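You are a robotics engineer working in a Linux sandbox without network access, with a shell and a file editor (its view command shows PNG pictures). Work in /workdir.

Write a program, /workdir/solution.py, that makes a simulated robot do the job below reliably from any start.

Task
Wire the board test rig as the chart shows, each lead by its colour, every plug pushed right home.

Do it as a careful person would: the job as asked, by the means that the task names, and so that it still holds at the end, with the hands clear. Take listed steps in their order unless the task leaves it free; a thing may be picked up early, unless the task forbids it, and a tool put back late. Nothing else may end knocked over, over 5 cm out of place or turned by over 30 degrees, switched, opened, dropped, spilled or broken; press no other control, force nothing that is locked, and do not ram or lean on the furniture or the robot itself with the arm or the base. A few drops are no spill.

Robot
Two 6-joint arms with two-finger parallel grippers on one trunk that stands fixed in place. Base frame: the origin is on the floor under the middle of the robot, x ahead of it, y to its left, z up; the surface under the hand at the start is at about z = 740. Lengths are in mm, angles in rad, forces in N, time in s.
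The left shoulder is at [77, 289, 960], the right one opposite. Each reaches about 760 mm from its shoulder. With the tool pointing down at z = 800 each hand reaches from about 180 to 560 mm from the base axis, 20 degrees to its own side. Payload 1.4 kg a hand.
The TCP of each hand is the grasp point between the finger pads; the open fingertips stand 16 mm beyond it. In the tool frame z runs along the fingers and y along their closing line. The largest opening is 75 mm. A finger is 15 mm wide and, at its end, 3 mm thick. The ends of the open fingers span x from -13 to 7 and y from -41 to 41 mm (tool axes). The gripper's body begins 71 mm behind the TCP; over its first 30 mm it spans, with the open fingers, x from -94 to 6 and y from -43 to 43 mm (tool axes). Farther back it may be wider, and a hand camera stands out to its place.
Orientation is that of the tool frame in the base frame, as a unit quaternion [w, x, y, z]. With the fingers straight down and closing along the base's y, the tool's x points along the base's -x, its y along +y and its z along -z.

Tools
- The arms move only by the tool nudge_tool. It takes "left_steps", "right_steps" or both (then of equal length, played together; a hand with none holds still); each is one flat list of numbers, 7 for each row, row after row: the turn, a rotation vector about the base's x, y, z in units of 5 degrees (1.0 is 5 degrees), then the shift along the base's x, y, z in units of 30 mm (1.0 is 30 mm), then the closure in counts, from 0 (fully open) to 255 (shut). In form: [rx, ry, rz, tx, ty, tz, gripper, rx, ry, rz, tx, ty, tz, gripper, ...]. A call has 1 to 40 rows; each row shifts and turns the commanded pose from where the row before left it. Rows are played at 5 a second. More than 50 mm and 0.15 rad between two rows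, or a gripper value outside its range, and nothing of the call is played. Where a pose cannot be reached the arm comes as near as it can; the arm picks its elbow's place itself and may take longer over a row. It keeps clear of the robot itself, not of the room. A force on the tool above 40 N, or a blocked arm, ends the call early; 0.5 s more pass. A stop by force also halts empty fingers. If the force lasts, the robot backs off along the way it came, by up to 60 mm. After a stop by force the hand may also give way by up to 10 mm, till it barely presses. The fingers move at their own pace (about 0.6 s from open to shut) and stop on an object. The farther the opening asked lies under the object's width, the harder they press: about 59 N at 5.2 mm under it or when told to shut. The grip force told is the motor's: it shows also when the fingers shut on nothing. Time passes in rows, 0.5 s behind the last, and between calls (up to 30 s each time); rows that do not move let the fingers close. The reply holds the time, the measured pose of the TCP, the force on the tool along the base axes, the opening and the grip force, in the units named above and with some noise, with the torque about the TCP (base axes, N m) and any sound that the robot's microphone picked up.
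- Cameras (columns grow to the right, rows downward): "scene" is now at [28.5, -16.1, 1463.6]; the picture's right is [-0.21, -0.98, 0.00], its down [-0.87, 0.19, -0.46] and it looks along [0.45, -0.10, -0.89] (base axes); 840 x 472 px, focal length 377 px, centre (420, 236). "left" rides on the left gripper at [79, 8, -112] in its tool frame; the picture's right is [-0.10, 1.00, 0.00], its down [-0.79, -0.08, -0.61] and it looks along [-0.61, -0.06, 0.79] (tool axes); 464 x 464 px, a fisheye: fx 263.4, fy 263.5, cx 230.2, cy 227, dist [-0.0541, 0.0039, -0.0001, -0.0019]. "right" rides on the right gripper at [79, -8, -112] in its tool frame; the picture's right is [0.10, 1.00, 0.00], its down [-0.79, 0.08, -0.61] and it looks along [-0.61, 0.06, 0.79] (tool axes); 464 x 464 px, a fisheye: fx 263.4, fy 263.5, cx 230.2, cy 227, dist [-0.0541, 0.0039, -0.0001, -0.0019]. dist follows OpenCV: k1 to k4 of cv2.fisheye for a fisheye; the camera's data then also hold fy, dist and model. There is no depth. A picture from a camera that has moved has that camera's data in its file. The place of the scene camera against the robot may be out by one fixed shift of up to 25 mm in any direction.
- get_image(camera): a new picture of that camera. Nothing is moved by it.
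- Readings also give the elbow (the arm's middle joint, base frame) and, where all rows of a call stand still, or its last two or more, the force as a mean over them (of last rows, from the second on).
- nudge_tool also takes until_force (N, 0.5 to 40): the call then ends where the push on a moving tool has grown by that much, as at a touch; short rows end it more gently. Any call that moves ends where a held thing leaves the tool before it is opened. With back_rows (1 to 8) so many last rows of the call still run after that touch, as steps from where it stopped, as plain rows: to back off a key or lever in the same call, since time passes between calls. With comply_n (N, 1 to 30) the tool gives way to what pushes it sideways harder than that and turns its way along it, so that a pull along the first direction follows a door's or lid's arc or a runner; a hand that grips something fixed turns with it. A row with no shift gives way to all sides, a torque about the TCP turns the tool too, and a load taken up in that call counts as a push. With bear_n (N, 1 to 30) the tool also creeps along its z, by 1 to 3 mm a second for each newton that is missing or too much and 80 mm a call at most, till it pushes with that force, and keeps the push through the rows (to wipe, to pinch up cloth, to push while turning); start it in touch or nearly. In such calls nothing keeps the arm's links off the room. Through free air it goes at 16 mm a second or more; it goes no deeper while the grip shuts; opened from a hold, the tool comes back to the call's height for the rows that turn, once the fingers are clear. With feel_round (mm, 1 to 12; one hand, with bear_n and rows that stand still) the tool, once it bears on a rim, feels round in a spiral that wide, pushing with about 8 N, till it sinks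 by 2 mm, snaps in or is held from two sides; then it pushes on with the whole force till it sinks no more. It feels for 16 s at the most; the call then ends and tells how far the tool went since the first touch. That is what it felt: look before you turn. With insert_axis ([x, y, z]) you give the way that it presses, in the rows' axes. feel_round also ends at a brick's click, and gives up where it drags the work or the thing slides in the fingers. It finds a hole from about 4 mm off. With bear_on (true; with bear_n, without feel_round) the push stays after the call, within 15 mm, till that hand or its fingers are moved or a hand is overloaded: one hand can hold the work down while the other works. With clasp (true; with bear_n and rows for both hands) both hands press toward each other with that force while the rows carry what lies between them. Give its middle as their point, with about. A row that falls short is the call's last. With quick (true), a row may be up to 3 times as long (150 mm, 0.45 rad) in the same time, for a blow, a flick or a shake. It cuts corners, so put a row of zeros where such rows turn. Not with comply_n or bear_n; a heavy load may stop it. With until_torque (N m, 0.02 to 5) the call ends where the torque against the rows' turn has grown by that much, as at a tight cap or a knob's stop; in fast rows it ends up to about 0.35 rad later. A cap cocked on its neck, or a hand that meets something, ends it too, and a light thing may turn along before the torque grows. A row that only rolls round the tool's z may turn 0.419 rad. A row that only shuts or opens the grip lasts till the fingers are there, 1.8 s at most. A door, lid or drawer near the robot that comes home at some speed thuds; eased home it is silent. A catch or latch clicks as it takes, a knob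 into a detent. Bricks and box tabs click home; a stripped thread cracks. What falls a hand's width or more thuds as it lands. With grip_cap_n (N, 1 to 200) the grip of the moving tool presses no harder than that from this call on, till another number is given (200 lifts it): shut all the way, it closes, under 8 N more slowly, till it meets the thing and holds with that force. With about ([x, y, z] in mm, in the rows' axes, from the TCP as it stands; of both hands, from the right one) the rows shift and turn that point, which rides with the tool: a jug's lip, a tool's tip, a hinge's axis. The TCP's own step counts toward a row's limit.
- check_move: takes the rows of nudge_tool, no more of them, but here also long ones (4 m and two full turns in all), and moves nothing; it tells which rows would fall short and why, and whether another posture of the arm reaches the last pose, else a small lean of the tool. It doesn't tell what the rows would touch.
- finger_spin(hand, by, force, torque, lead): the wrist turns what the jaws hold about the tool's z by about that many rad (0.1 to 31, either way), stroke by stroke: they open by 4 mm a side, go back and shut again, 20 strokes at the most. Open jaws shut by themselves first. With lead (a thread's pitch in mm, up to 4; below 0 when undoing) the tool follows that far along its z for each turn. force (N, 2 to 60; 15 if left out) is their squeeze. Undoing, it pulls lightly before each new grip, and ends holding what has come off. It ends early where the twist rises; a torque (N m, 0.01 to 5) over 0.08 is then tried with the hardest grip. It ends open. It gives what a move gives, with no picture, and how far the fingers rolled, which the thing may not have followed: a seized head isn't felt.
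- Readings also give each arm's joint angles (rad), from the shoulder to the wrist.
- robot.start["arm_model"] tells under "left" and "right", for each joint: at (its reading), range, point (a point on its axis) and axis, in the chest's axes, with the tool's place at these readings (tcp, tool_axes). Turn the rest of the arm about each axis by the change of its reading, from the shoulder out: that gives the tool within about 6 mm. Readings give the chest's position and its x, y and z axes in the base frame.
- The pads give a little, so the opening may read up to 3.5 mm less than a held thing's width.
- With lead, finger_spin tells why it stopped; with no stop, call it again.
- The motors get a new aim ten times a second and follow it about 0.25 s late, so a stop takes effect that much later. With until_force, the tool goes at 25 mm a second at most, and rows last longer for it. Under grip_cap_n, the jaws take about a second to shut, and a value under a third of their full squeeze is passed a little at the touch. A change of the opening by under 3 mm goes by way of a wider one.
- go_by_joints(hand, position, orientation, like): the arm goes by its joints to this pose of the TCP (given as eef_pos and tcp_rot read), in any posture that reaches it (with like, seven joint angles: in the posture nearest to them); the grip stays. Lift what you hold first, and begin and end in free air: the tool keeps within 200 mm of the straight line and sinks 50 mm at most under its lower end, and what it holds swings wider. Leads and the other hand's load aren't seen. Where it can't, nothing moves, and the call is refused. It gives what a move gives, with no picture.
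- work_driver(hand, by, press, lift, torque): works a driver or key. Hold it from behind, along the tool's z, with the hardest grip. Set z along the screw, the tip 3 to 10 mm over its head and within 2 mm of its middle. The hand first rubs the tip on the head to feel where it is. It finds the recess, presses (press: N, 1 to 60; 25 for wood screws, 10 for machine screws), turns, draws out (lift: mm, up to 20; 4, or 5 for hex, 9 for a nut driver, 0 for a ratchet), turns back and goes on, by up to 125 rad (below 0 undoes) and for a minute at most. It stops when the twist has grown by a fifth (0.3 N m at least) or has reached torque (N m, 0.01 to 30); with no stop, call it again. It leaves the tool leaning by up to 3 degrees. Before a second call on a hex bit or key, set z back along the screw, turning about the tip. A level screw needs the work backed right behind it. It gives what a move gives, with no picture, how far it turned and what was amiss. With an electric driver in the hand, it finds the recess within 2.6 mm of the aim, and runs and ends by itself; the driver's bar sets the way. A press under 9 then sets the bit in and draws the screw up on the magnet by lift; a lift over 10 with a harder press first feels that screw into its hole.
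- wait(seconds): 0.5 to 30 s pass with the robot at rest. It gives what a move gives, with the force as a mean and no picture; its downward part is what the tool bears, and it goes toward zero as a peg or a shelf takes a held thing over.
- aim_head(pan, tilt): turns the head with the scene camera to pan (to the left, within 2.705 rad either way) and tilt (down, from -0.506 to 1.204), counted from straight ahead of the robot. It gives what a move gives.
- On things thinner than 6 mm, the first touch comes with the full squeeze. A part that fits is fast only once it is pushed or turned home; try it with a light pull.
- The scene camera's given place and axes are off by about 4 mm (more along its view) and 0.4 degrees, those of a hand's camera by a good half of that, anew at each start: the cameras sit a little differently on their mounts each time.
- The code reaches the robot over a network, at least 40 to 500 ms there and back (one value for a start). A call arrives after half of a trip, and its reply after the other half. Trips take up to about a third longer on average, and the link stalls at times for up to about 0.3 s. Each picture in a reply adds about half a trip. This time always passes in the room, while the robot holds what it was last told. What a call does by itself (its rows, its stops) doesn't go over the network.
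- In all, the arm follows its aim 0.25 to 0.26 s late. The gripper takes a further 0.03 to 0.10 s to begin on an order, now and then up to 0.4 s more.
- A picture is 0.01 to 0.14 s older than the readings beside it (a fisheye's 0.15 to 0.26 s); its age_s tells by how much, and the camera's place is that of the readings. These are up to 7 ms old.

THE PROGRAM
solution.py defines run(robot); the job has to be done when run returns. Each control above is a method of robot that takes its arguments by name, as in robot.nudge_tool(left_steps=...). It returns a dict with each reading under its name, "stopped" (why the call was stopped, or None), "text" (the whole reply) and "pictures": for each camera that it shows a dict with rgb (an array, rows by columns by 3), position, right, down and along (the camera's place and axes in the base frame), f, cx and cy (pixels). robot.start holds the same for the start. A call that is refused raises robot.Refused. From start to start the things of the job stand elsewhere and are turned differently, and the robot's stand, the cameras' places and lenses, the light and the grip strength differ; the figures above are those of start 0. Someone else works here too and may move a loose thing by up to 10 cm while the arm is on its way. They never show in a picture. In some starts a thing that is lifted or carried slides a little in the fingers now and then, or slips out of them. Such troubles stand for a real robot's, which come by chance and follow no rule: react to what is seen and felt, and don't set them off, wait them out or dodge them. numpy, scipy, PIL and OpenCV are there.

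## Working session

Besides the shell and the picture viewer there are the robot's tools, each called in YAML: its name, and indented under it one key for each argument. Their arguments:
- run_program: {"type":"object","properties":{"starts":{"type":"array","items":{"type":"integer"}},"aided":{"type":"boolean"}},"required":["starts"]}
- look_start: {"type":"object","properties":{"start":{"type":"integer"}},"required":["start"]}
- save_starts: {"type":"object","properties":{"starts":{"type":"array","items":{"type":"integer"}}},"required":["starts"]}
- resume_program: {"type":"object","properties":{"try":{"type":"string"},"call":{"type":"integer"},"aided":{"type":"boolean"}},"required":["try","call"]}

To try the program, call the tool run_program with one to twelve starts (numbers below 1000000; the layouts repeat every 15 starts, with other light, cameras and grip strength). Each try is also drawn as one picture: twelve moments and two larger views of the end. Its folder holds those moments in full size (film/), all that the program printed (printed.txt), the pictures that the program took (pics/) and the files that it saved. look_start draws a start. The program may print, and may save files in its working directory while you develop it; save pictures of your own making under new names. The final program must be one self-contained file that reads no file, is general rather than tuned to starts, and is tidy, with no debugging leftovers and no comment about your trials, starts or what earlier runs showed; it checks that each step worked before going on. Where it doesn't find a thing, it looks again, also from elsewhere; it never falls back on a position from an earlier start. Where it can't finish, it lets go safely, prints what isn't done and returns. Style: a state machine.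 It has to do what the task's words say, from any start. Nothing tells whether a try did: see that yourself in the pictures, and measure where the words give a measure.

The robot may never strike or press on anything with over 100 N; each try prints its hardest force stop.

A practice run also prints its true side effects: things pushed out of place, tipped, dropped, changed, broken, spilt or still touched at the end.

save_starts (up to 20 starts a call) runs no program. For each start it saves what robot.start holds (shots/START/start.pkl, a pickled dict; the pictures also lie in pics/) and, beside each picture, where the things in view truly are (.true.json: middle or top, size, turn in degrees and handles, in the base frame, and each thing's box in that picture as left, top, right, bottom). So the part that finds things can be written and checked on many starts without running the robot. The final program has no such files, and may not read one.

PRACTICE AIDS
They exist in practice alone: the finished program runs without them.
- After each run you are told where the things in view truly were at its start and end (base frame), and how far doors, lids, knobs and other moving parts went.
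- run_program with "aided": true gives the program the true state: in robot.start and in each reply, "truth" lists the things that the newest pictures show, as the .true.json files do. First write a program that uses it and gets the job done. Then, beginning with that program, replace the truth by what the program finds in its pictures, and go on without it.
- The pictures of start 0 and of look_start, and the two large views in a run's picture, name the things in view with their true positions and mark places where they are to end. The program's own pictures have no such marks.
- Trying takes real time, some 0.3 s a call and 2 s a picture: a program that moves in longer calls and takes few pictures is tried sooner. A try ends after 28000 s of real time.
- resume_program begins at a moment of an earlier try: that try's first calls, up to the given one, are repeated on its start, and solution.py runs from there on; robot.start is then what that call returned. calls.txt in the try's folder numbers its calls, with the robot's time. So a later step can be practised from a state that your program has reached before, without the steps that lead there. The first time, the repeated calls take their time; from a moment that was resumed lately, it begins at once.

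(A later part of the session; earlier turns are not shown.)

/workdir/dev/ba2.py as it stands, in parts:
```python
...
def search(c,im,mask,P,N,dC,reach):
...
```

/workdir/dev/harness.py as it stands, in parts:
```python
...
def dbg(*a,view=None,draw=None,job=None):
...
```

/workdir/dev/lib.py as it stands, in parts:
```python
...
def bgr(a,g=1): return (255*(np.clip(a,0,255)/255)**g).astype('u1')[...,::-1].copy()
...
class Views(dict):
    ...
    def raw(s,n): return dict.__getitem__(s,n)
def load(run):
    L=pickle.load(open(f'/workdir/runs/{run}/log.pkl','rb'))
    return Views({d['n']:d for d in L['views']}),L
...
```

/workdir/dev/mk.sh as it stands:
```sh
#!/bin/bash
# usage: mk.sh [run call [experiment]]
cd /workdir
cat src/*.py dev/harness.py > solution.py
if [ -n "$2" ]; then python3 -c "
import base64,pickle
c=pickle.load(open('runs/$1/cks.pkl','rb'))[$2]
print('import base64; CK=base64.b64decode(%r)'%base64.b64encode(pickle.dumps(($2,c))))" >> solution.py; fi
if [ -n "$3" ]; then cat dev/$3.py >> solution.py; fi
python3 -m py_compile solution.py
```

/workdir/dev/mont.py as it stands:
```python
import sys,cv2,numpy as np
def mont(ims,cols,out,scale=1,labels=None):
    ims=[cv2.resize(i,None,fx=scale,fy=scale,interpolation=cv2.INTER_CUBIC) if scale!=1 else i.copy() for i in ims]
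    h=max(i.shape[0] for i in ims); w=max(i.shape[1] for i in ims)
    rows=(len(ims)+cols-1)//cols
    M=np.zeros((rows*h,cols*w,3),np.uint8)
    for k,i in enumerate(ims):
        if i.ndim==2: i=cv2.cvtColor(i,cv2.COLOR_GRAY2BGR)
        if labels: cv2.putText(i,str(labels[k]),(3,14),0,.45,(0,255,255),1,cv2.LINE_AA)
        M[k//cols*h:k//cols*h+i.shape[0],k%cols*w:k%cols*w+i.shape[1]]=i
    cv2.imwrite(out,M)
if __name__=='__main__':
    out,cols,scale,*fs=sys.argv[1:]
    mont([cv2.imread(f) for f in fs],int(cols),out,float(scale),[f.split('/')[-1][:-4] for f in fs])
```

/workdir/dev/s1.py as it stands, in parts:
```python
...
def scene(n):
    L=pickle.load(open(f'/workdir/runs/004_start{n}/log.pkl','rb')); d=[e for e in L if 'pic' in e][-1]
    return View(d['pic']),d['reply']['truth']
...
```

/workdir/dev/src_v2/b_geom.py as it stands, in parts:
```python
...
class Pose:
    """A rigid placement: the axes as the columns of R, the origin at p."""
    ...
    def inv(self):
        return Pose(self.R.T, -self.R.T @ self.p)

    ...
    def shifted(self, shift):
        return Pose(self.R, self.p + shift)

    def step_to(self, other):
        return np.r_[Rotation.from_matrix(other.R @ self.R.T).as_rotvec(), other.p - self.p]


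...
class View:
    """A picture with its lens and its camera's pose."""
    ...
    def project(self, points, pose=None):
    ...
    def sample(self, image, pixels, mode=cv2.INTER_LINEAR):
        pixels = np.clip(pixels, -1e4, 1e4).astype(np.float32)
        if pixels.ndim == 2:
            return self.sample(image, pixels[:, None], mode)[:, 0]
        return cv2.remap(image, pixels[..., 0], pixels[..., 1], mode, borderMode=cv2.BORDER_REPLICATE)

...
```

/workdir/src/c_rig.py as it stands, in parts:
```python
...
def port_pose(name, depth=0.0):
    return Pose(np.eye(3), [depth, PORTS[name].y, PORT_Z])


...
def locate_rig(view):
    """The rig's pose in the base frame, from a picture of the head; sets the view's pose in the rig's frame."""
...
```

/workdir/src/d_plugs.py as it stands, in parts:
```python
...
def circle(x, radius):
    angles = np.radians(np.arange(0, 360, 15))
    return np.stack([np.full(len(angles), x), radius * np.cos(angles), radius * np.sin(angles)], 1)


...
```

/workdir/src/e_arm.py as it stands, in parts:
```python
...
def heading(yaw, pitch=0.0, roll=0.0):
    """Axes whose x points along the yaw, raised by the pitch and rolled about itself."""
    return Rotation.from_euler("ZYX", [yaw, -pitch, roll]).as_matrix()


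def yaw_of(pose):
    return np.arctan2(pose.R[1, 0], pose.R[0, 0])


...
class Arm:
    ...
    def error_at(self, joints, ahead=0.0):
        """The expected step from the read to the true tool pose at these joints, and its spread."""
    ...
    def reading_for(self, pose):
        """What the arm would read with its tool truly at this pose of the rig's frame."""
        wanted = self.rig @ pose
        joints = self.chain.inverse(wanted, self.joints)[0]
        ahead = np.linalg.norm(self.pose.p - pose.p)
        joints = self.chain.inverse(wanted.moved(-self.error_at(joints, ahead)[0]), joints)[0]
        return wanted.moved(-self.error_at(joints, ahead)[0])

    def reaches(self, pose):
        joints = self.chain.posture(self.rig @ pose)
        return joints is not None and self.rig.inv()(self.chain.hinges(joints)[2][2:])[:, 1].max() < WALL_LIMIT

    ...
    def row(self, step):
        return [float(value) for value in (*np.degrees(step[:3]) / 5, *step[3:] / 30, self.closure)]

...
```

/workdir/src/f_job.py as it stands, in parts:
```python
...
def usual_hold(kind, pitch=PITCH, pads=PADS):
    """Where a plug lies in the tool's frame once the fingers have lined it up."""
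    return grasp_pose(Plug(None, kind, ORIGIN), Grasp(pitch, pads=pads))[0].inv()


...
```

View /workdir/v/a.png

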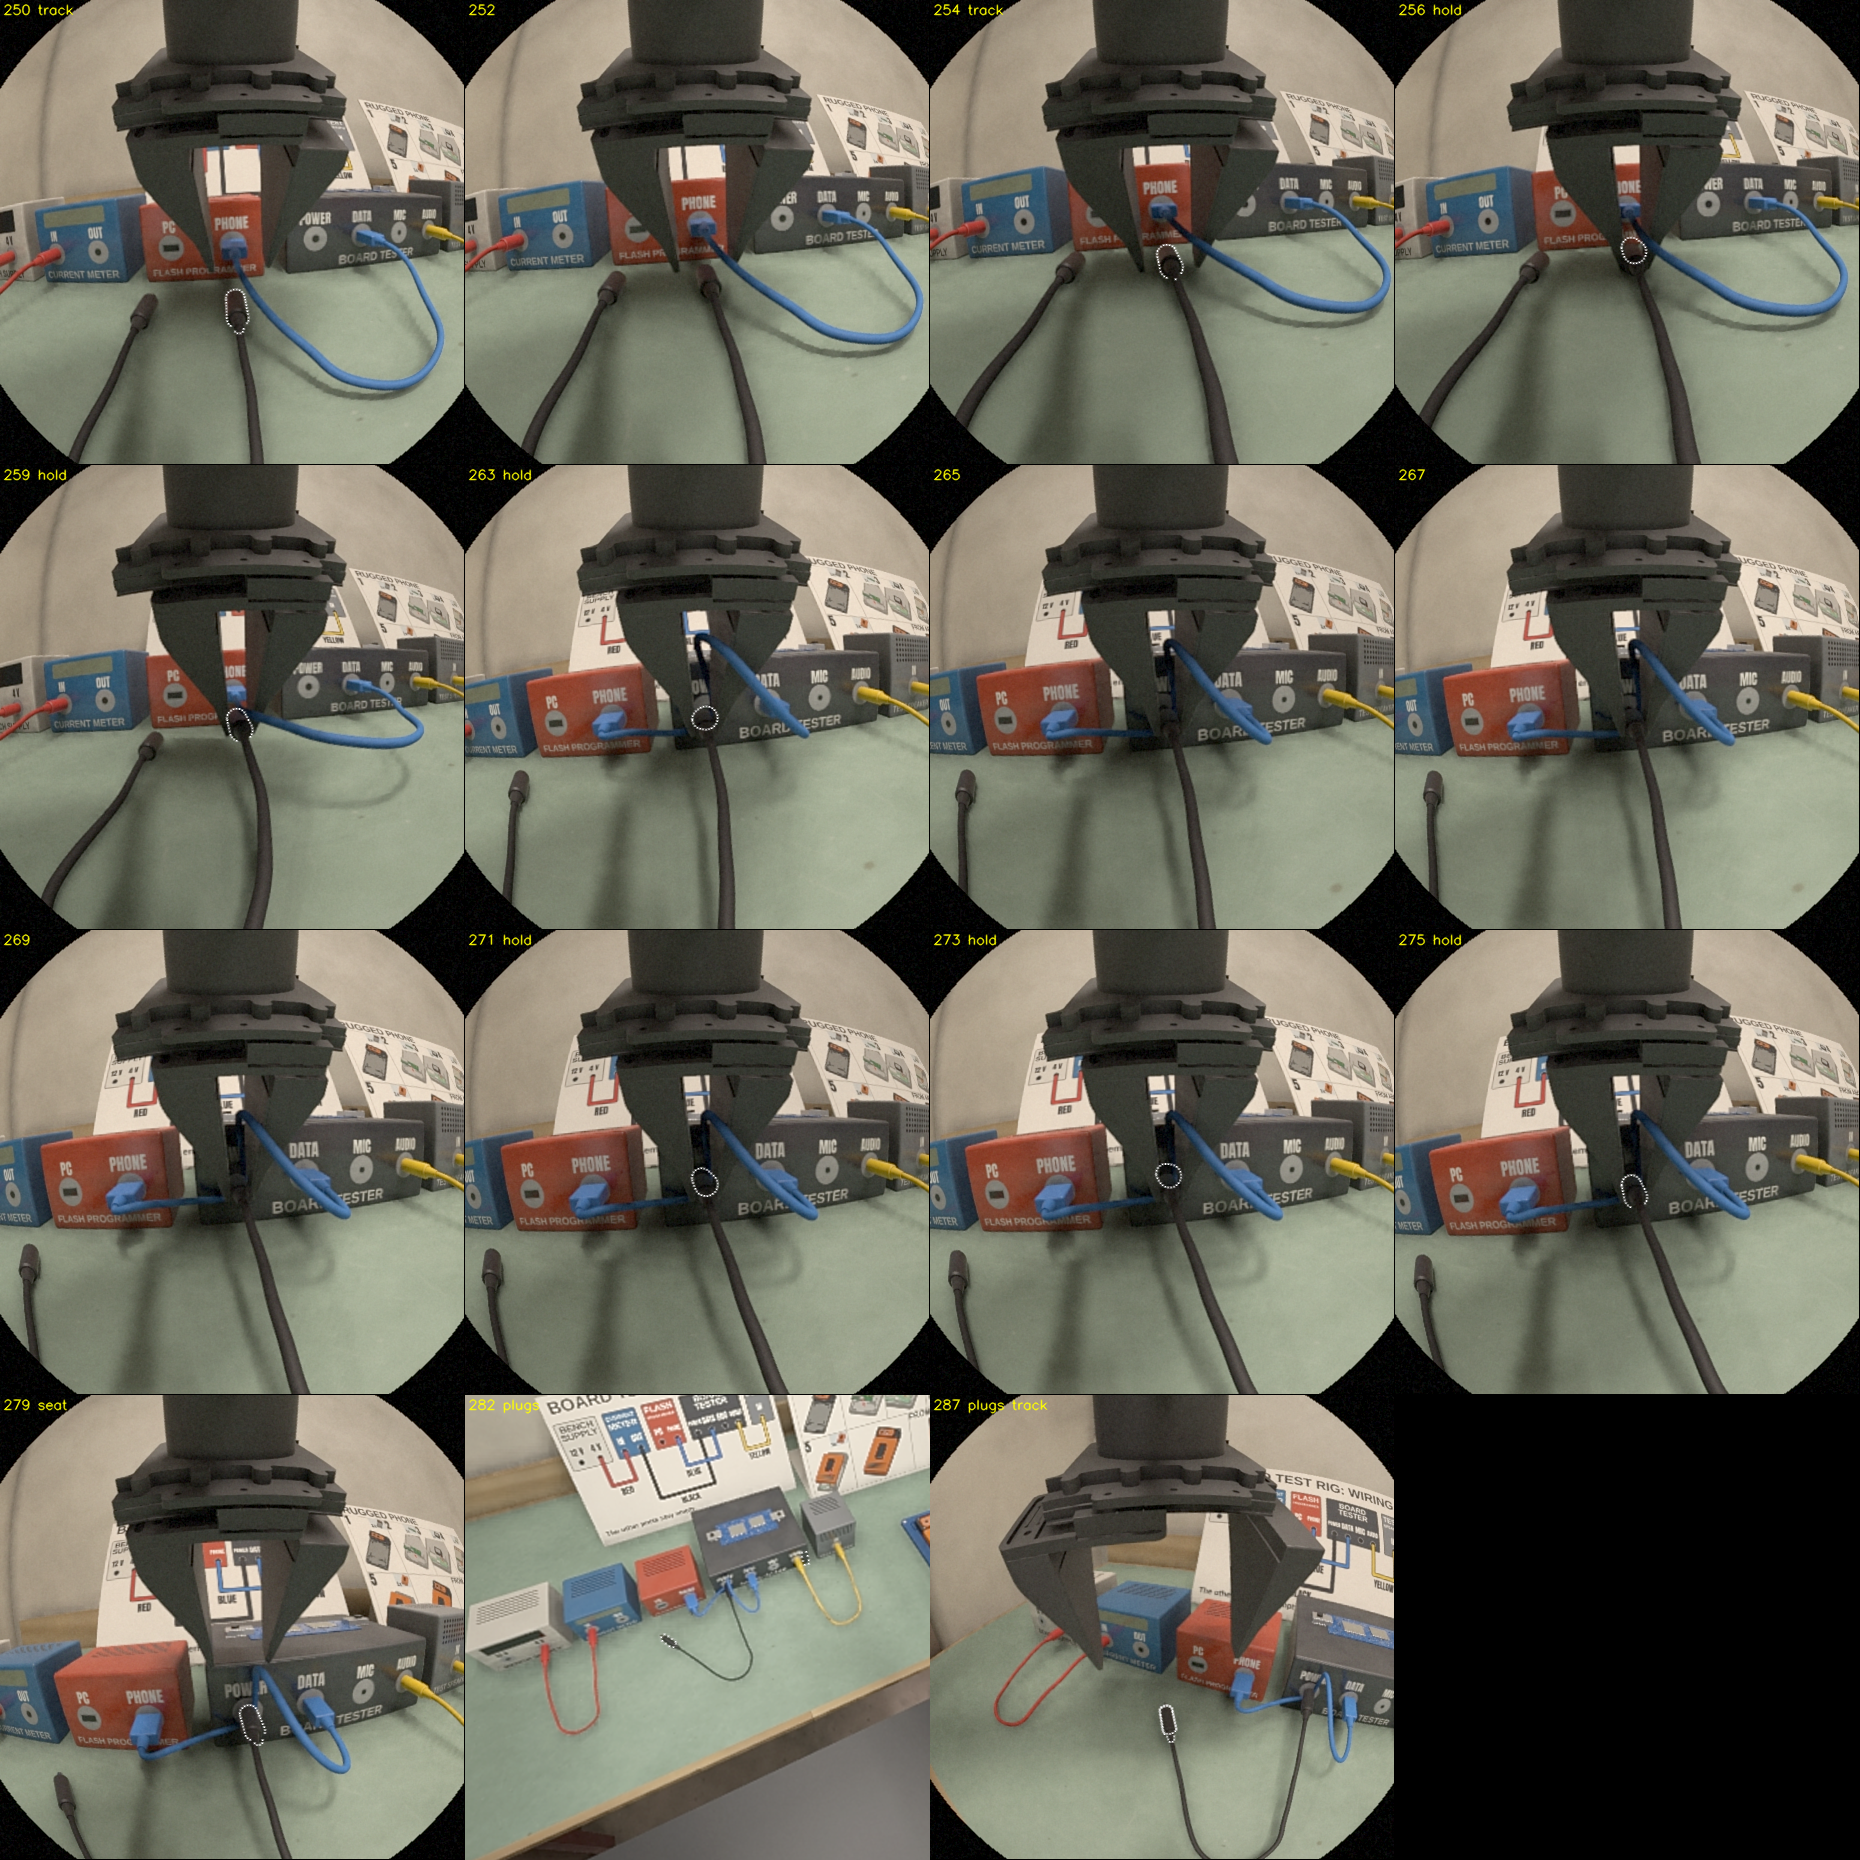

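```bash
cd /workdir/dev; cat > o1.py <<'E'
from lib import *
import json
for s in range(15):
    st=pickle.load(open(f'/workdir/shots/{s}/start.pkl','rb'))
    T={}
    for f in glob.glob(f'/workdir/shots/{s}/pics/*.true.json'):
        j=json.load(open(f)); j=j if isinstance(j,list) else j.get('things',j)
        for t in j:
            T[(t['name'],tuple(np.round(t.get('middle',t.get('top')))))]=t
    rig=locate_rig(View(st['pictures']['scene']))
    if rig is None: print(s,'no rig'); continue
    out=[]
    for c in ('red','black','blue','yellow'):
        ps=sorted([(rig.inv()(np.array(k[1])),t) for k,t in T.items() if k[0]==c+' plug'],key=lambda e:-e[0][1])
        out.append(c[:3]+' '+' '.join(f"({p[0]:4.0f},{p[1]:4.0f})" for p,t in ps)+(f" {ps[0][1].get('turn',ps[0][1].get('turned',ps[0][1].get('turn_deg',0)))+90-np.degrees(yaw_of(rig)):3.0f}" if ps else ''))
    print(f'{s:2d}',' | '.join(out))
E
python3 -c "
import json,glob
print(json.load(open(sorted(glob.glob('/workdir/shots/0/pics/*scene.true.json'))[0])).__repr__()[:400])"; python3 o1.py
```

```text
{'time_s': 0.0, 'things': [{'name': 'red lead', 'centre': [344.0, 137.0, 743.0], 'corners': [[309.0, 96.0, 742.0], [417.0, 140.0, 746.0], [394.0, 191.0, 746.0], [292.0, 133.0, 742.0]], 'top_z': 746.0, 'box': [280, 247, 334, 306]}, {'name': 'red plug', 'centre': [414.0, 200.0, 746.0], 'size': [12.0, 12.0, 48.0], 'yaw': -66.0, 'tilt': 90, 'foot_top_z': [740.0, 752.0], 'box': [269, 246, 282, 264]}, {AttributeError: 'NoneType' object has no attribute 'rint'

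The above exception was the direct cause of the following exception:

Traceback (most recent call last):
  File "/workdir/dev/o1.py", line 9, in <module>
    T[(t['name'],tuple(np.round(t.get('middle',t.get('top')))))]=t
                       ~~~~~~~~^^^^^^^^^^^^^^^^^^^^^^^^^^^^^^
TypeError: loop of ufunc does not support argument 0 of type NoneType which has no callable rint method
```

```bash
cd /workdir/dev; sed -i "s/T\[(t\['name'\].*/T[(t['name'],tuple(t.get('centre',[0,0,0])))]=t/; s/ps\[0\]\[1\].get('turn',ps\[0\]\[1\].get('turned',ps\[0\]\[1\].get('turn_deg',0)))/ps[0][1]['yaw']/" o1.py; python3 o1.py
```

```text
 0 red ( -97, 188) ( -74, 137)  24 | bla (-174,  -9) (-193, -62) -19 | blu ( -64, -24) ( -52, -79)  13 | yel ( -37,-267) ( -41,-323)  -3
1 no rig
2 no rig
 3 red ( -87, 201) ( -96, 144)   8 | bla ( -66,  80) ( -95,  39) -37 | blu (-110, -94) ( -87,-143)   9 | yel (-106,-203) (-123,-245) -25
4 no rig
5 no rig
 6 red (-142, 168) (-172, 121) -32 | bla (-112,  67) (-118,  11)  -6 | blu ( -54,  -1) ( -57, -57)  -2 | yel ( -80,-127) ( -95,-181) -15
 7 red ( -43, 188) ( -30, 134)  14 | bla (-125,  63) (-122,   8)   4 | blu ( -84, -68) ( -71,-122)  15 | yel ( -37,-264) ( -25,-318)  13
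 8 red (-130, 188) (-113, 135)  19 | bla (-155,  46) (-150, -17)  -0 | blu ( -43,   5) ( -41, -51)   2 | yel ( -74,-200) ( -67,-256)   7
 9 red ( -71, 187) ( -37, 142)  37 | bla (-138,  77) (-148,  22) -11 | blu ( -80, -30) ( -64, -83)  18 | yel (-117,-197) (-118,-253)  -1
10 red (-183, 147) (-184,  92)  -1 | bla ( -48,  59) ( -70,   8) -24 | blu ( -91, -36) ( -97, -92)  -5 | yel ( -79,-134) ( -56,-185)  25
11 no rig
12 red ( -82, 162) ( -91, 107)  -9 | bla (-154,  58) (-152,   1)   3 | blu ( -45,  53) ( -54,  -3)  -8 | yel ( -58,-125) ( -63,-180)  -5
13 no rig
14 red ( -53, 214) ( -63, 159) -11 | bla (-153,  64) (-132,  12)  22 | blu ( -80,-128) ( -56,-180)  22 | yel (-113,-191) (-119,-243)  -0
```

```bash
cd /workdir/dev; cat > o2.py <<'E'
from lib import *
import os
def plan(v,S=.62):
    x,y=np.mgrid[20:-300:-1/S,330:-360:-1/S]
    return bgr(v.sample(v.rgb,v.project(np.stack([x,y,3+0*x],-1))),.8)
if __name__=='__main__':
  ims=[];tags=[]
  for s in range(15):
    for d in sorted(glob.glob(f'/workdir/runs/*_start{s}'),reverse=True):
        if not os.path.exists(d+'/log.pkl'): continue
        try: V,L=load(d.split('/')[-1])
        except Exception as e: continue
        ns=[n for n in V if V.raw(n)['lens'][2] is None and 'plugs' in V.raw(n)['tag']]
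        if ns and ns[0]<12:
            ims.append(plan(V[ns[0]])); tags.append(d.split('/')[-1]); break
  mont(ims,3,'/workdir/v/a.png',1,tags); print(tags)
E
python3 o2.py
```

```text
['015_start0', '015_start1', '015_start2', '015_start3', '015_start4', '018_start5', '018_start6', '023_start7', '018_start8', '021_start9', '021_start10', '023_start11', '023_start12', '023_start13', '023_start14']
```

View /workdir/v/a.png

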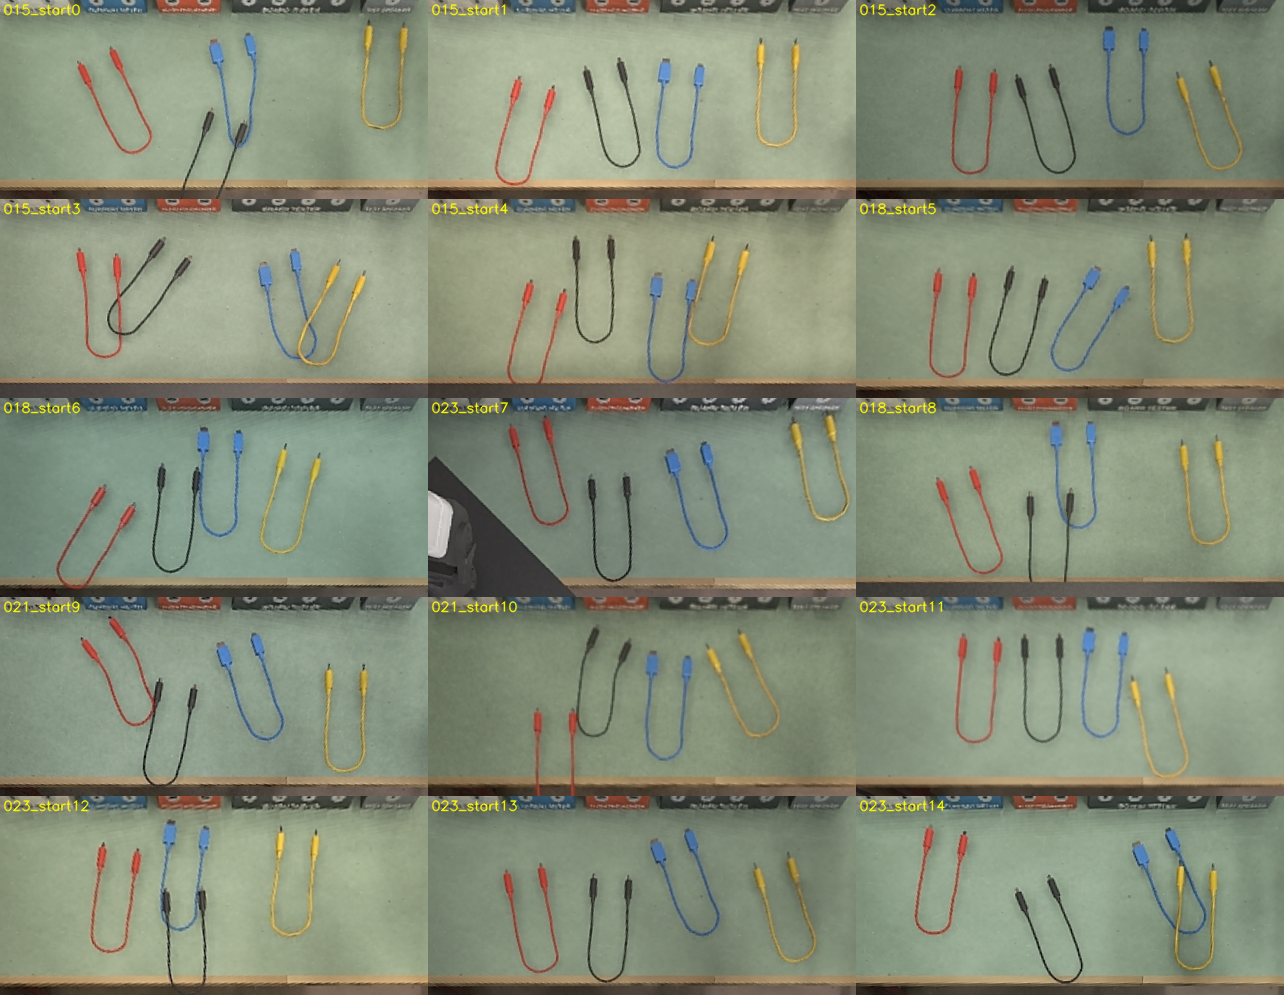

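```bash
cd /workdir; grep -n "state" runs/023_start7/dbg.txt | sed -n 14,26p | tr '\n' ';'; cat > dev/x6.py <<'E'
def experiment(self):
    import re
    arm=self.arm
    dbg('err',arm.error_at(arm.joints)[0]*[57,57,57,1,1,1])
    for pitch in (15,25,34,39,44,50,60,70):
        out=[]
        for roll in (-30,0,20,35,45,60,75,90):
            home=Pose(heading(0,0,np.radians(roll)),port_pose('supply 4 V').p)@usual_hold('barrel',np.radians(pitch)).inv()
            xs=np.arange(60,-90,-5)
            goals=[arm.command]+[arm.reading_for(p) for p in [home.shifted([60,0,80])]+[home.shifted(x*X) for x in xs]]
            t=self.robot.check_move(left_steps=[v for a,b in zip(goals,goals[1:]) for v in arm.row(a.step_to(b))])['text']
            m=re.search(r'fall short: row (\d+).*?\(row \d+: (.{22})',t)
            out.append(f"{roll}:"+('ok' if not m else f"{xs[max(int(m[1])-2,0)]+5}{'' if 'would meet' in m[2] else '['+m[2]+']'}")+('' if arm.reaches(home) else '!'))
        dbg('lim',pitch,*out)
E
dev/mk.sh 023_start7 304 x6 2>&1 | tail -1; python3 -c "
import pickle; print(sorted(pickle.load(open('runs/023_start7/cks.pkl','rb')))[:25])"
```

```text
221: 237    83 state calibrate;227: 244   102 state sight;287: 307   104 state straddle;292: 313   129 state grip;296: 318   132 state carry;298: 321   136 state aim;301: 332   152 state touch;303: 334   158 state push;305: 335   160 state release;308: 339   166 state next_lead;309: 339   166 state survey;371: 403   170 state calibrate;372: 403   170 state sight;KeyError: 304
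[0, 3, 65, 77, 98, 104, 109, 137, 140, 164, 174, 237, 244, 307, 313, 318, 321, 332, 334, 335, 339, 403, 466, 472, 477]
```

```bash
cd /workdir; dev/mk.sh 023_start7 98 x6
```

```text
(no output)
```

resume_program:
  try: "023_start7"
  call: 98

```text
start 7: the program ran to its end; ended at 61 s after 64 calls; force stops 0; side effects: none; picture: runs/024_start7/film.png
truly, at the start (base frame, mm): red lead middle [275.0, 345.0, 743.0]; red plug middle [297.0, 436.0, 746.0], turned -31.0 degrees; red plug middle [345.0, 407.0, 746.0], turned -31.0 degrees; black lead middle [290.0, 204.0, 743.0]; black plug middle [328.0, 290.0, 746.0], turned -41.0 degrees; black plug middle [370.0, 253.0, 746.0], turned -41.0 degrees; blue lead middle [429.0, 136.0, 742.0]; blue plug middle [450.0, 227.0, 744.0], turned -30.0 degrees; blue plug middle [498.0, 198.0, 744.0], turned -30.0 degrees; yellow lead middle [599.0, 30.0, 743.0]; yellow plug middle [623.0, 122.0, 745.0], turned -32.0 degrees; yellow plug middle [670.0, 93.0, 745.0], turned -32.0 degrees
truly, at the end (base frame, mm): red lead middle [275.0, 345.0, 743.0]; red plug middle [297.0, 436.0, 746.0], turned -31.0 degrees; red plug middle [345.0, 407.0, 746.0], turned -31.0 degrees; black lead middle [290.0, 204.0, 743.0]; black plug middle [328.0, 290.0, 746.0], turned -41.0 degrees; black plug middle [370.0, 253.0, 746.0], turned -41.0 degrees; blue lead middle [429.0, 136.0, 742.0]; blue plug middle [450.0, 227.0, 744.0], turned -30.0 degrees; blue plug middle [498.0, 198.0, 744.0], turned -30.0 degrees; yellow lead middle [599.0, 30.0, 743.0]; yellow plug middle [623.0, 122.0, 745.0], turned -32.0 degrees; yellow plug middle [670.0, 93.0, 745.0], turned -32.0 degrees; wiring chart middle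 [691.0, 510.0, 873.0], turned -39.0 degrees
```

```bash
cd /workdir; grep "lim\|err\|CRASH" runs/024*/dbg.txt | cut -c11-250
```

```text
 err [-2.25 -2.93  3.38 -3.36  2.74  1.31]
 lim 15 -30:10 0:ok 20:-75 35:ok 45:ok 60:ok 75:ok 90:65[joint 4 at its end (1 ]!
 lim 25 -30:30 0:5 20:-25 35:-50 45:-65 60:ok 75:ok 90:65[joint 4 at its end (1 ]!
 lim 34 -30:35 0:15 20:-5 35:-25 45:-40 60:-55 75:-65 90:65[joint 5 at its end (1 ]!
 lim 39 -30:40 0:20 20:0 35:-10 45:-25 60:-40 75:-50 90:60[joint 4, 5 at its end ]!
 lim 44 -30:35 0:25 20:10 35:0 45:-10 60:-25 75:-35 90:65[the arm can't take tha]!
 lim 50 -30:10 0:20! 20:20 35:10 45:5 60:-5 75:-15 90:65[joint 4 at its end (1 ]!
 lim 60 -30:25[joint 4 at its end (1 ]! 0:-5[joint 3, 4 at its end ]! 20:-15! 35:-20! 45:5! 60:10! 75:65[joint 4 at its end (1 ]! 90:65[joint 4 at its end (1 ]!
 lim 70 -30:65[joint 4 at its end (1 ]! 0:65[joint 4 at its end (1 ]! 20:65[joint 4 at its end (1 ]! 35:65[joint 4 at its end (1 ]! 45:65[joint 4 at its end (1 ]! 60:65[joint 4 at its end (1 ]! 75:65[joint 4 at its end (1 ]! 90:65[joint 4 a
```

```bash
cd /workdir/dev; grep -h "calibrate [lr]" ../runs/02[13]_*/dbg.txt | cut -c1-70; cat > o3.py <<'E'
from lib import *
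ims=[];tags=[]
for r in ('023_start7','023_start11','023_start12','021_start10'):
    V,L=load(r)
    for n in V:
        if 'calib' in V.raw(n)['tag']:
            v=V[n]; im=bgr(v.rgb,.8)
            for d in v.d['draw']:
                for p in d[::2]: cv2.circle(im,(int(p[0]*16),int(p[1]*16)),6,(255,255,255),-1,cv2.LINE_AA,4)
            ims.append(im[::-1,::-1][170:340,70:400].copy()); tags.append(f'{r} {n}')
mont(ims,4,'/workdir/v/a.png',1,tags)
E
python3 o3.py
```

```text
  15     8 calibrate left [-1.73 -3.09 -1.02] 0.69
  18     9 calibrate left [-1.55 -3.16 -0.88] 0.78
 103    99 calibrate right [-2.85 -1.85  0.81] 0.85
  23    14 calibrate left [ 2.4  -2.81 -2.6 ] 0.88
   9     7 calibrate left [ 2.68 -0.   -5.31] 0.76
  90    97 calibrate right [-1.63 -1.81 -1.33] 0.95
  10     9 calibrate left [-6.05 -1.5   6.83] 0.56
  13    10 calibrate left [ 0.41 -3.89 -3.3 ] 0.71
  16    12 calibrate left [ 0.08 -3.84 -2.86] 0.78
  87    92 calibrate right [-3.09  0.87  1.71] 0.94
  10     8 calibrate left [-5.32 -0.66  0.74] 0.66
  13     9 calibrate left [-5.47 -0.63  0.5 ] 0.93
  92    94 calibrate right [-0.64  1.05  1.14] 0.51
  95    96 calibrate right [-0.73  1.04  1.07] 0.89
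   9     7 calibrate left [-4.57  1.68 -1.19] 0.94
  88    93 calibrate right [ 5.65 -2.52 -6.15] 0.81
  10    13 calibrate left [ 3.7   0.66 -1.76] 0.93
  89   139 calibrate right [-1.8   1.1   0.69] 0.82
  70    26 calibrate left [ 2.43 -2.8  -2.6 ] 0.71
  73    28 calibrate left [-1.87 -1.03  4.54] 0.53
  77    30 calibrate left [ 2.31 -2.77 -1.91] 0.62
 244   102 calibrate left [ 2.42 -2.79 -2.69] 0.89
```

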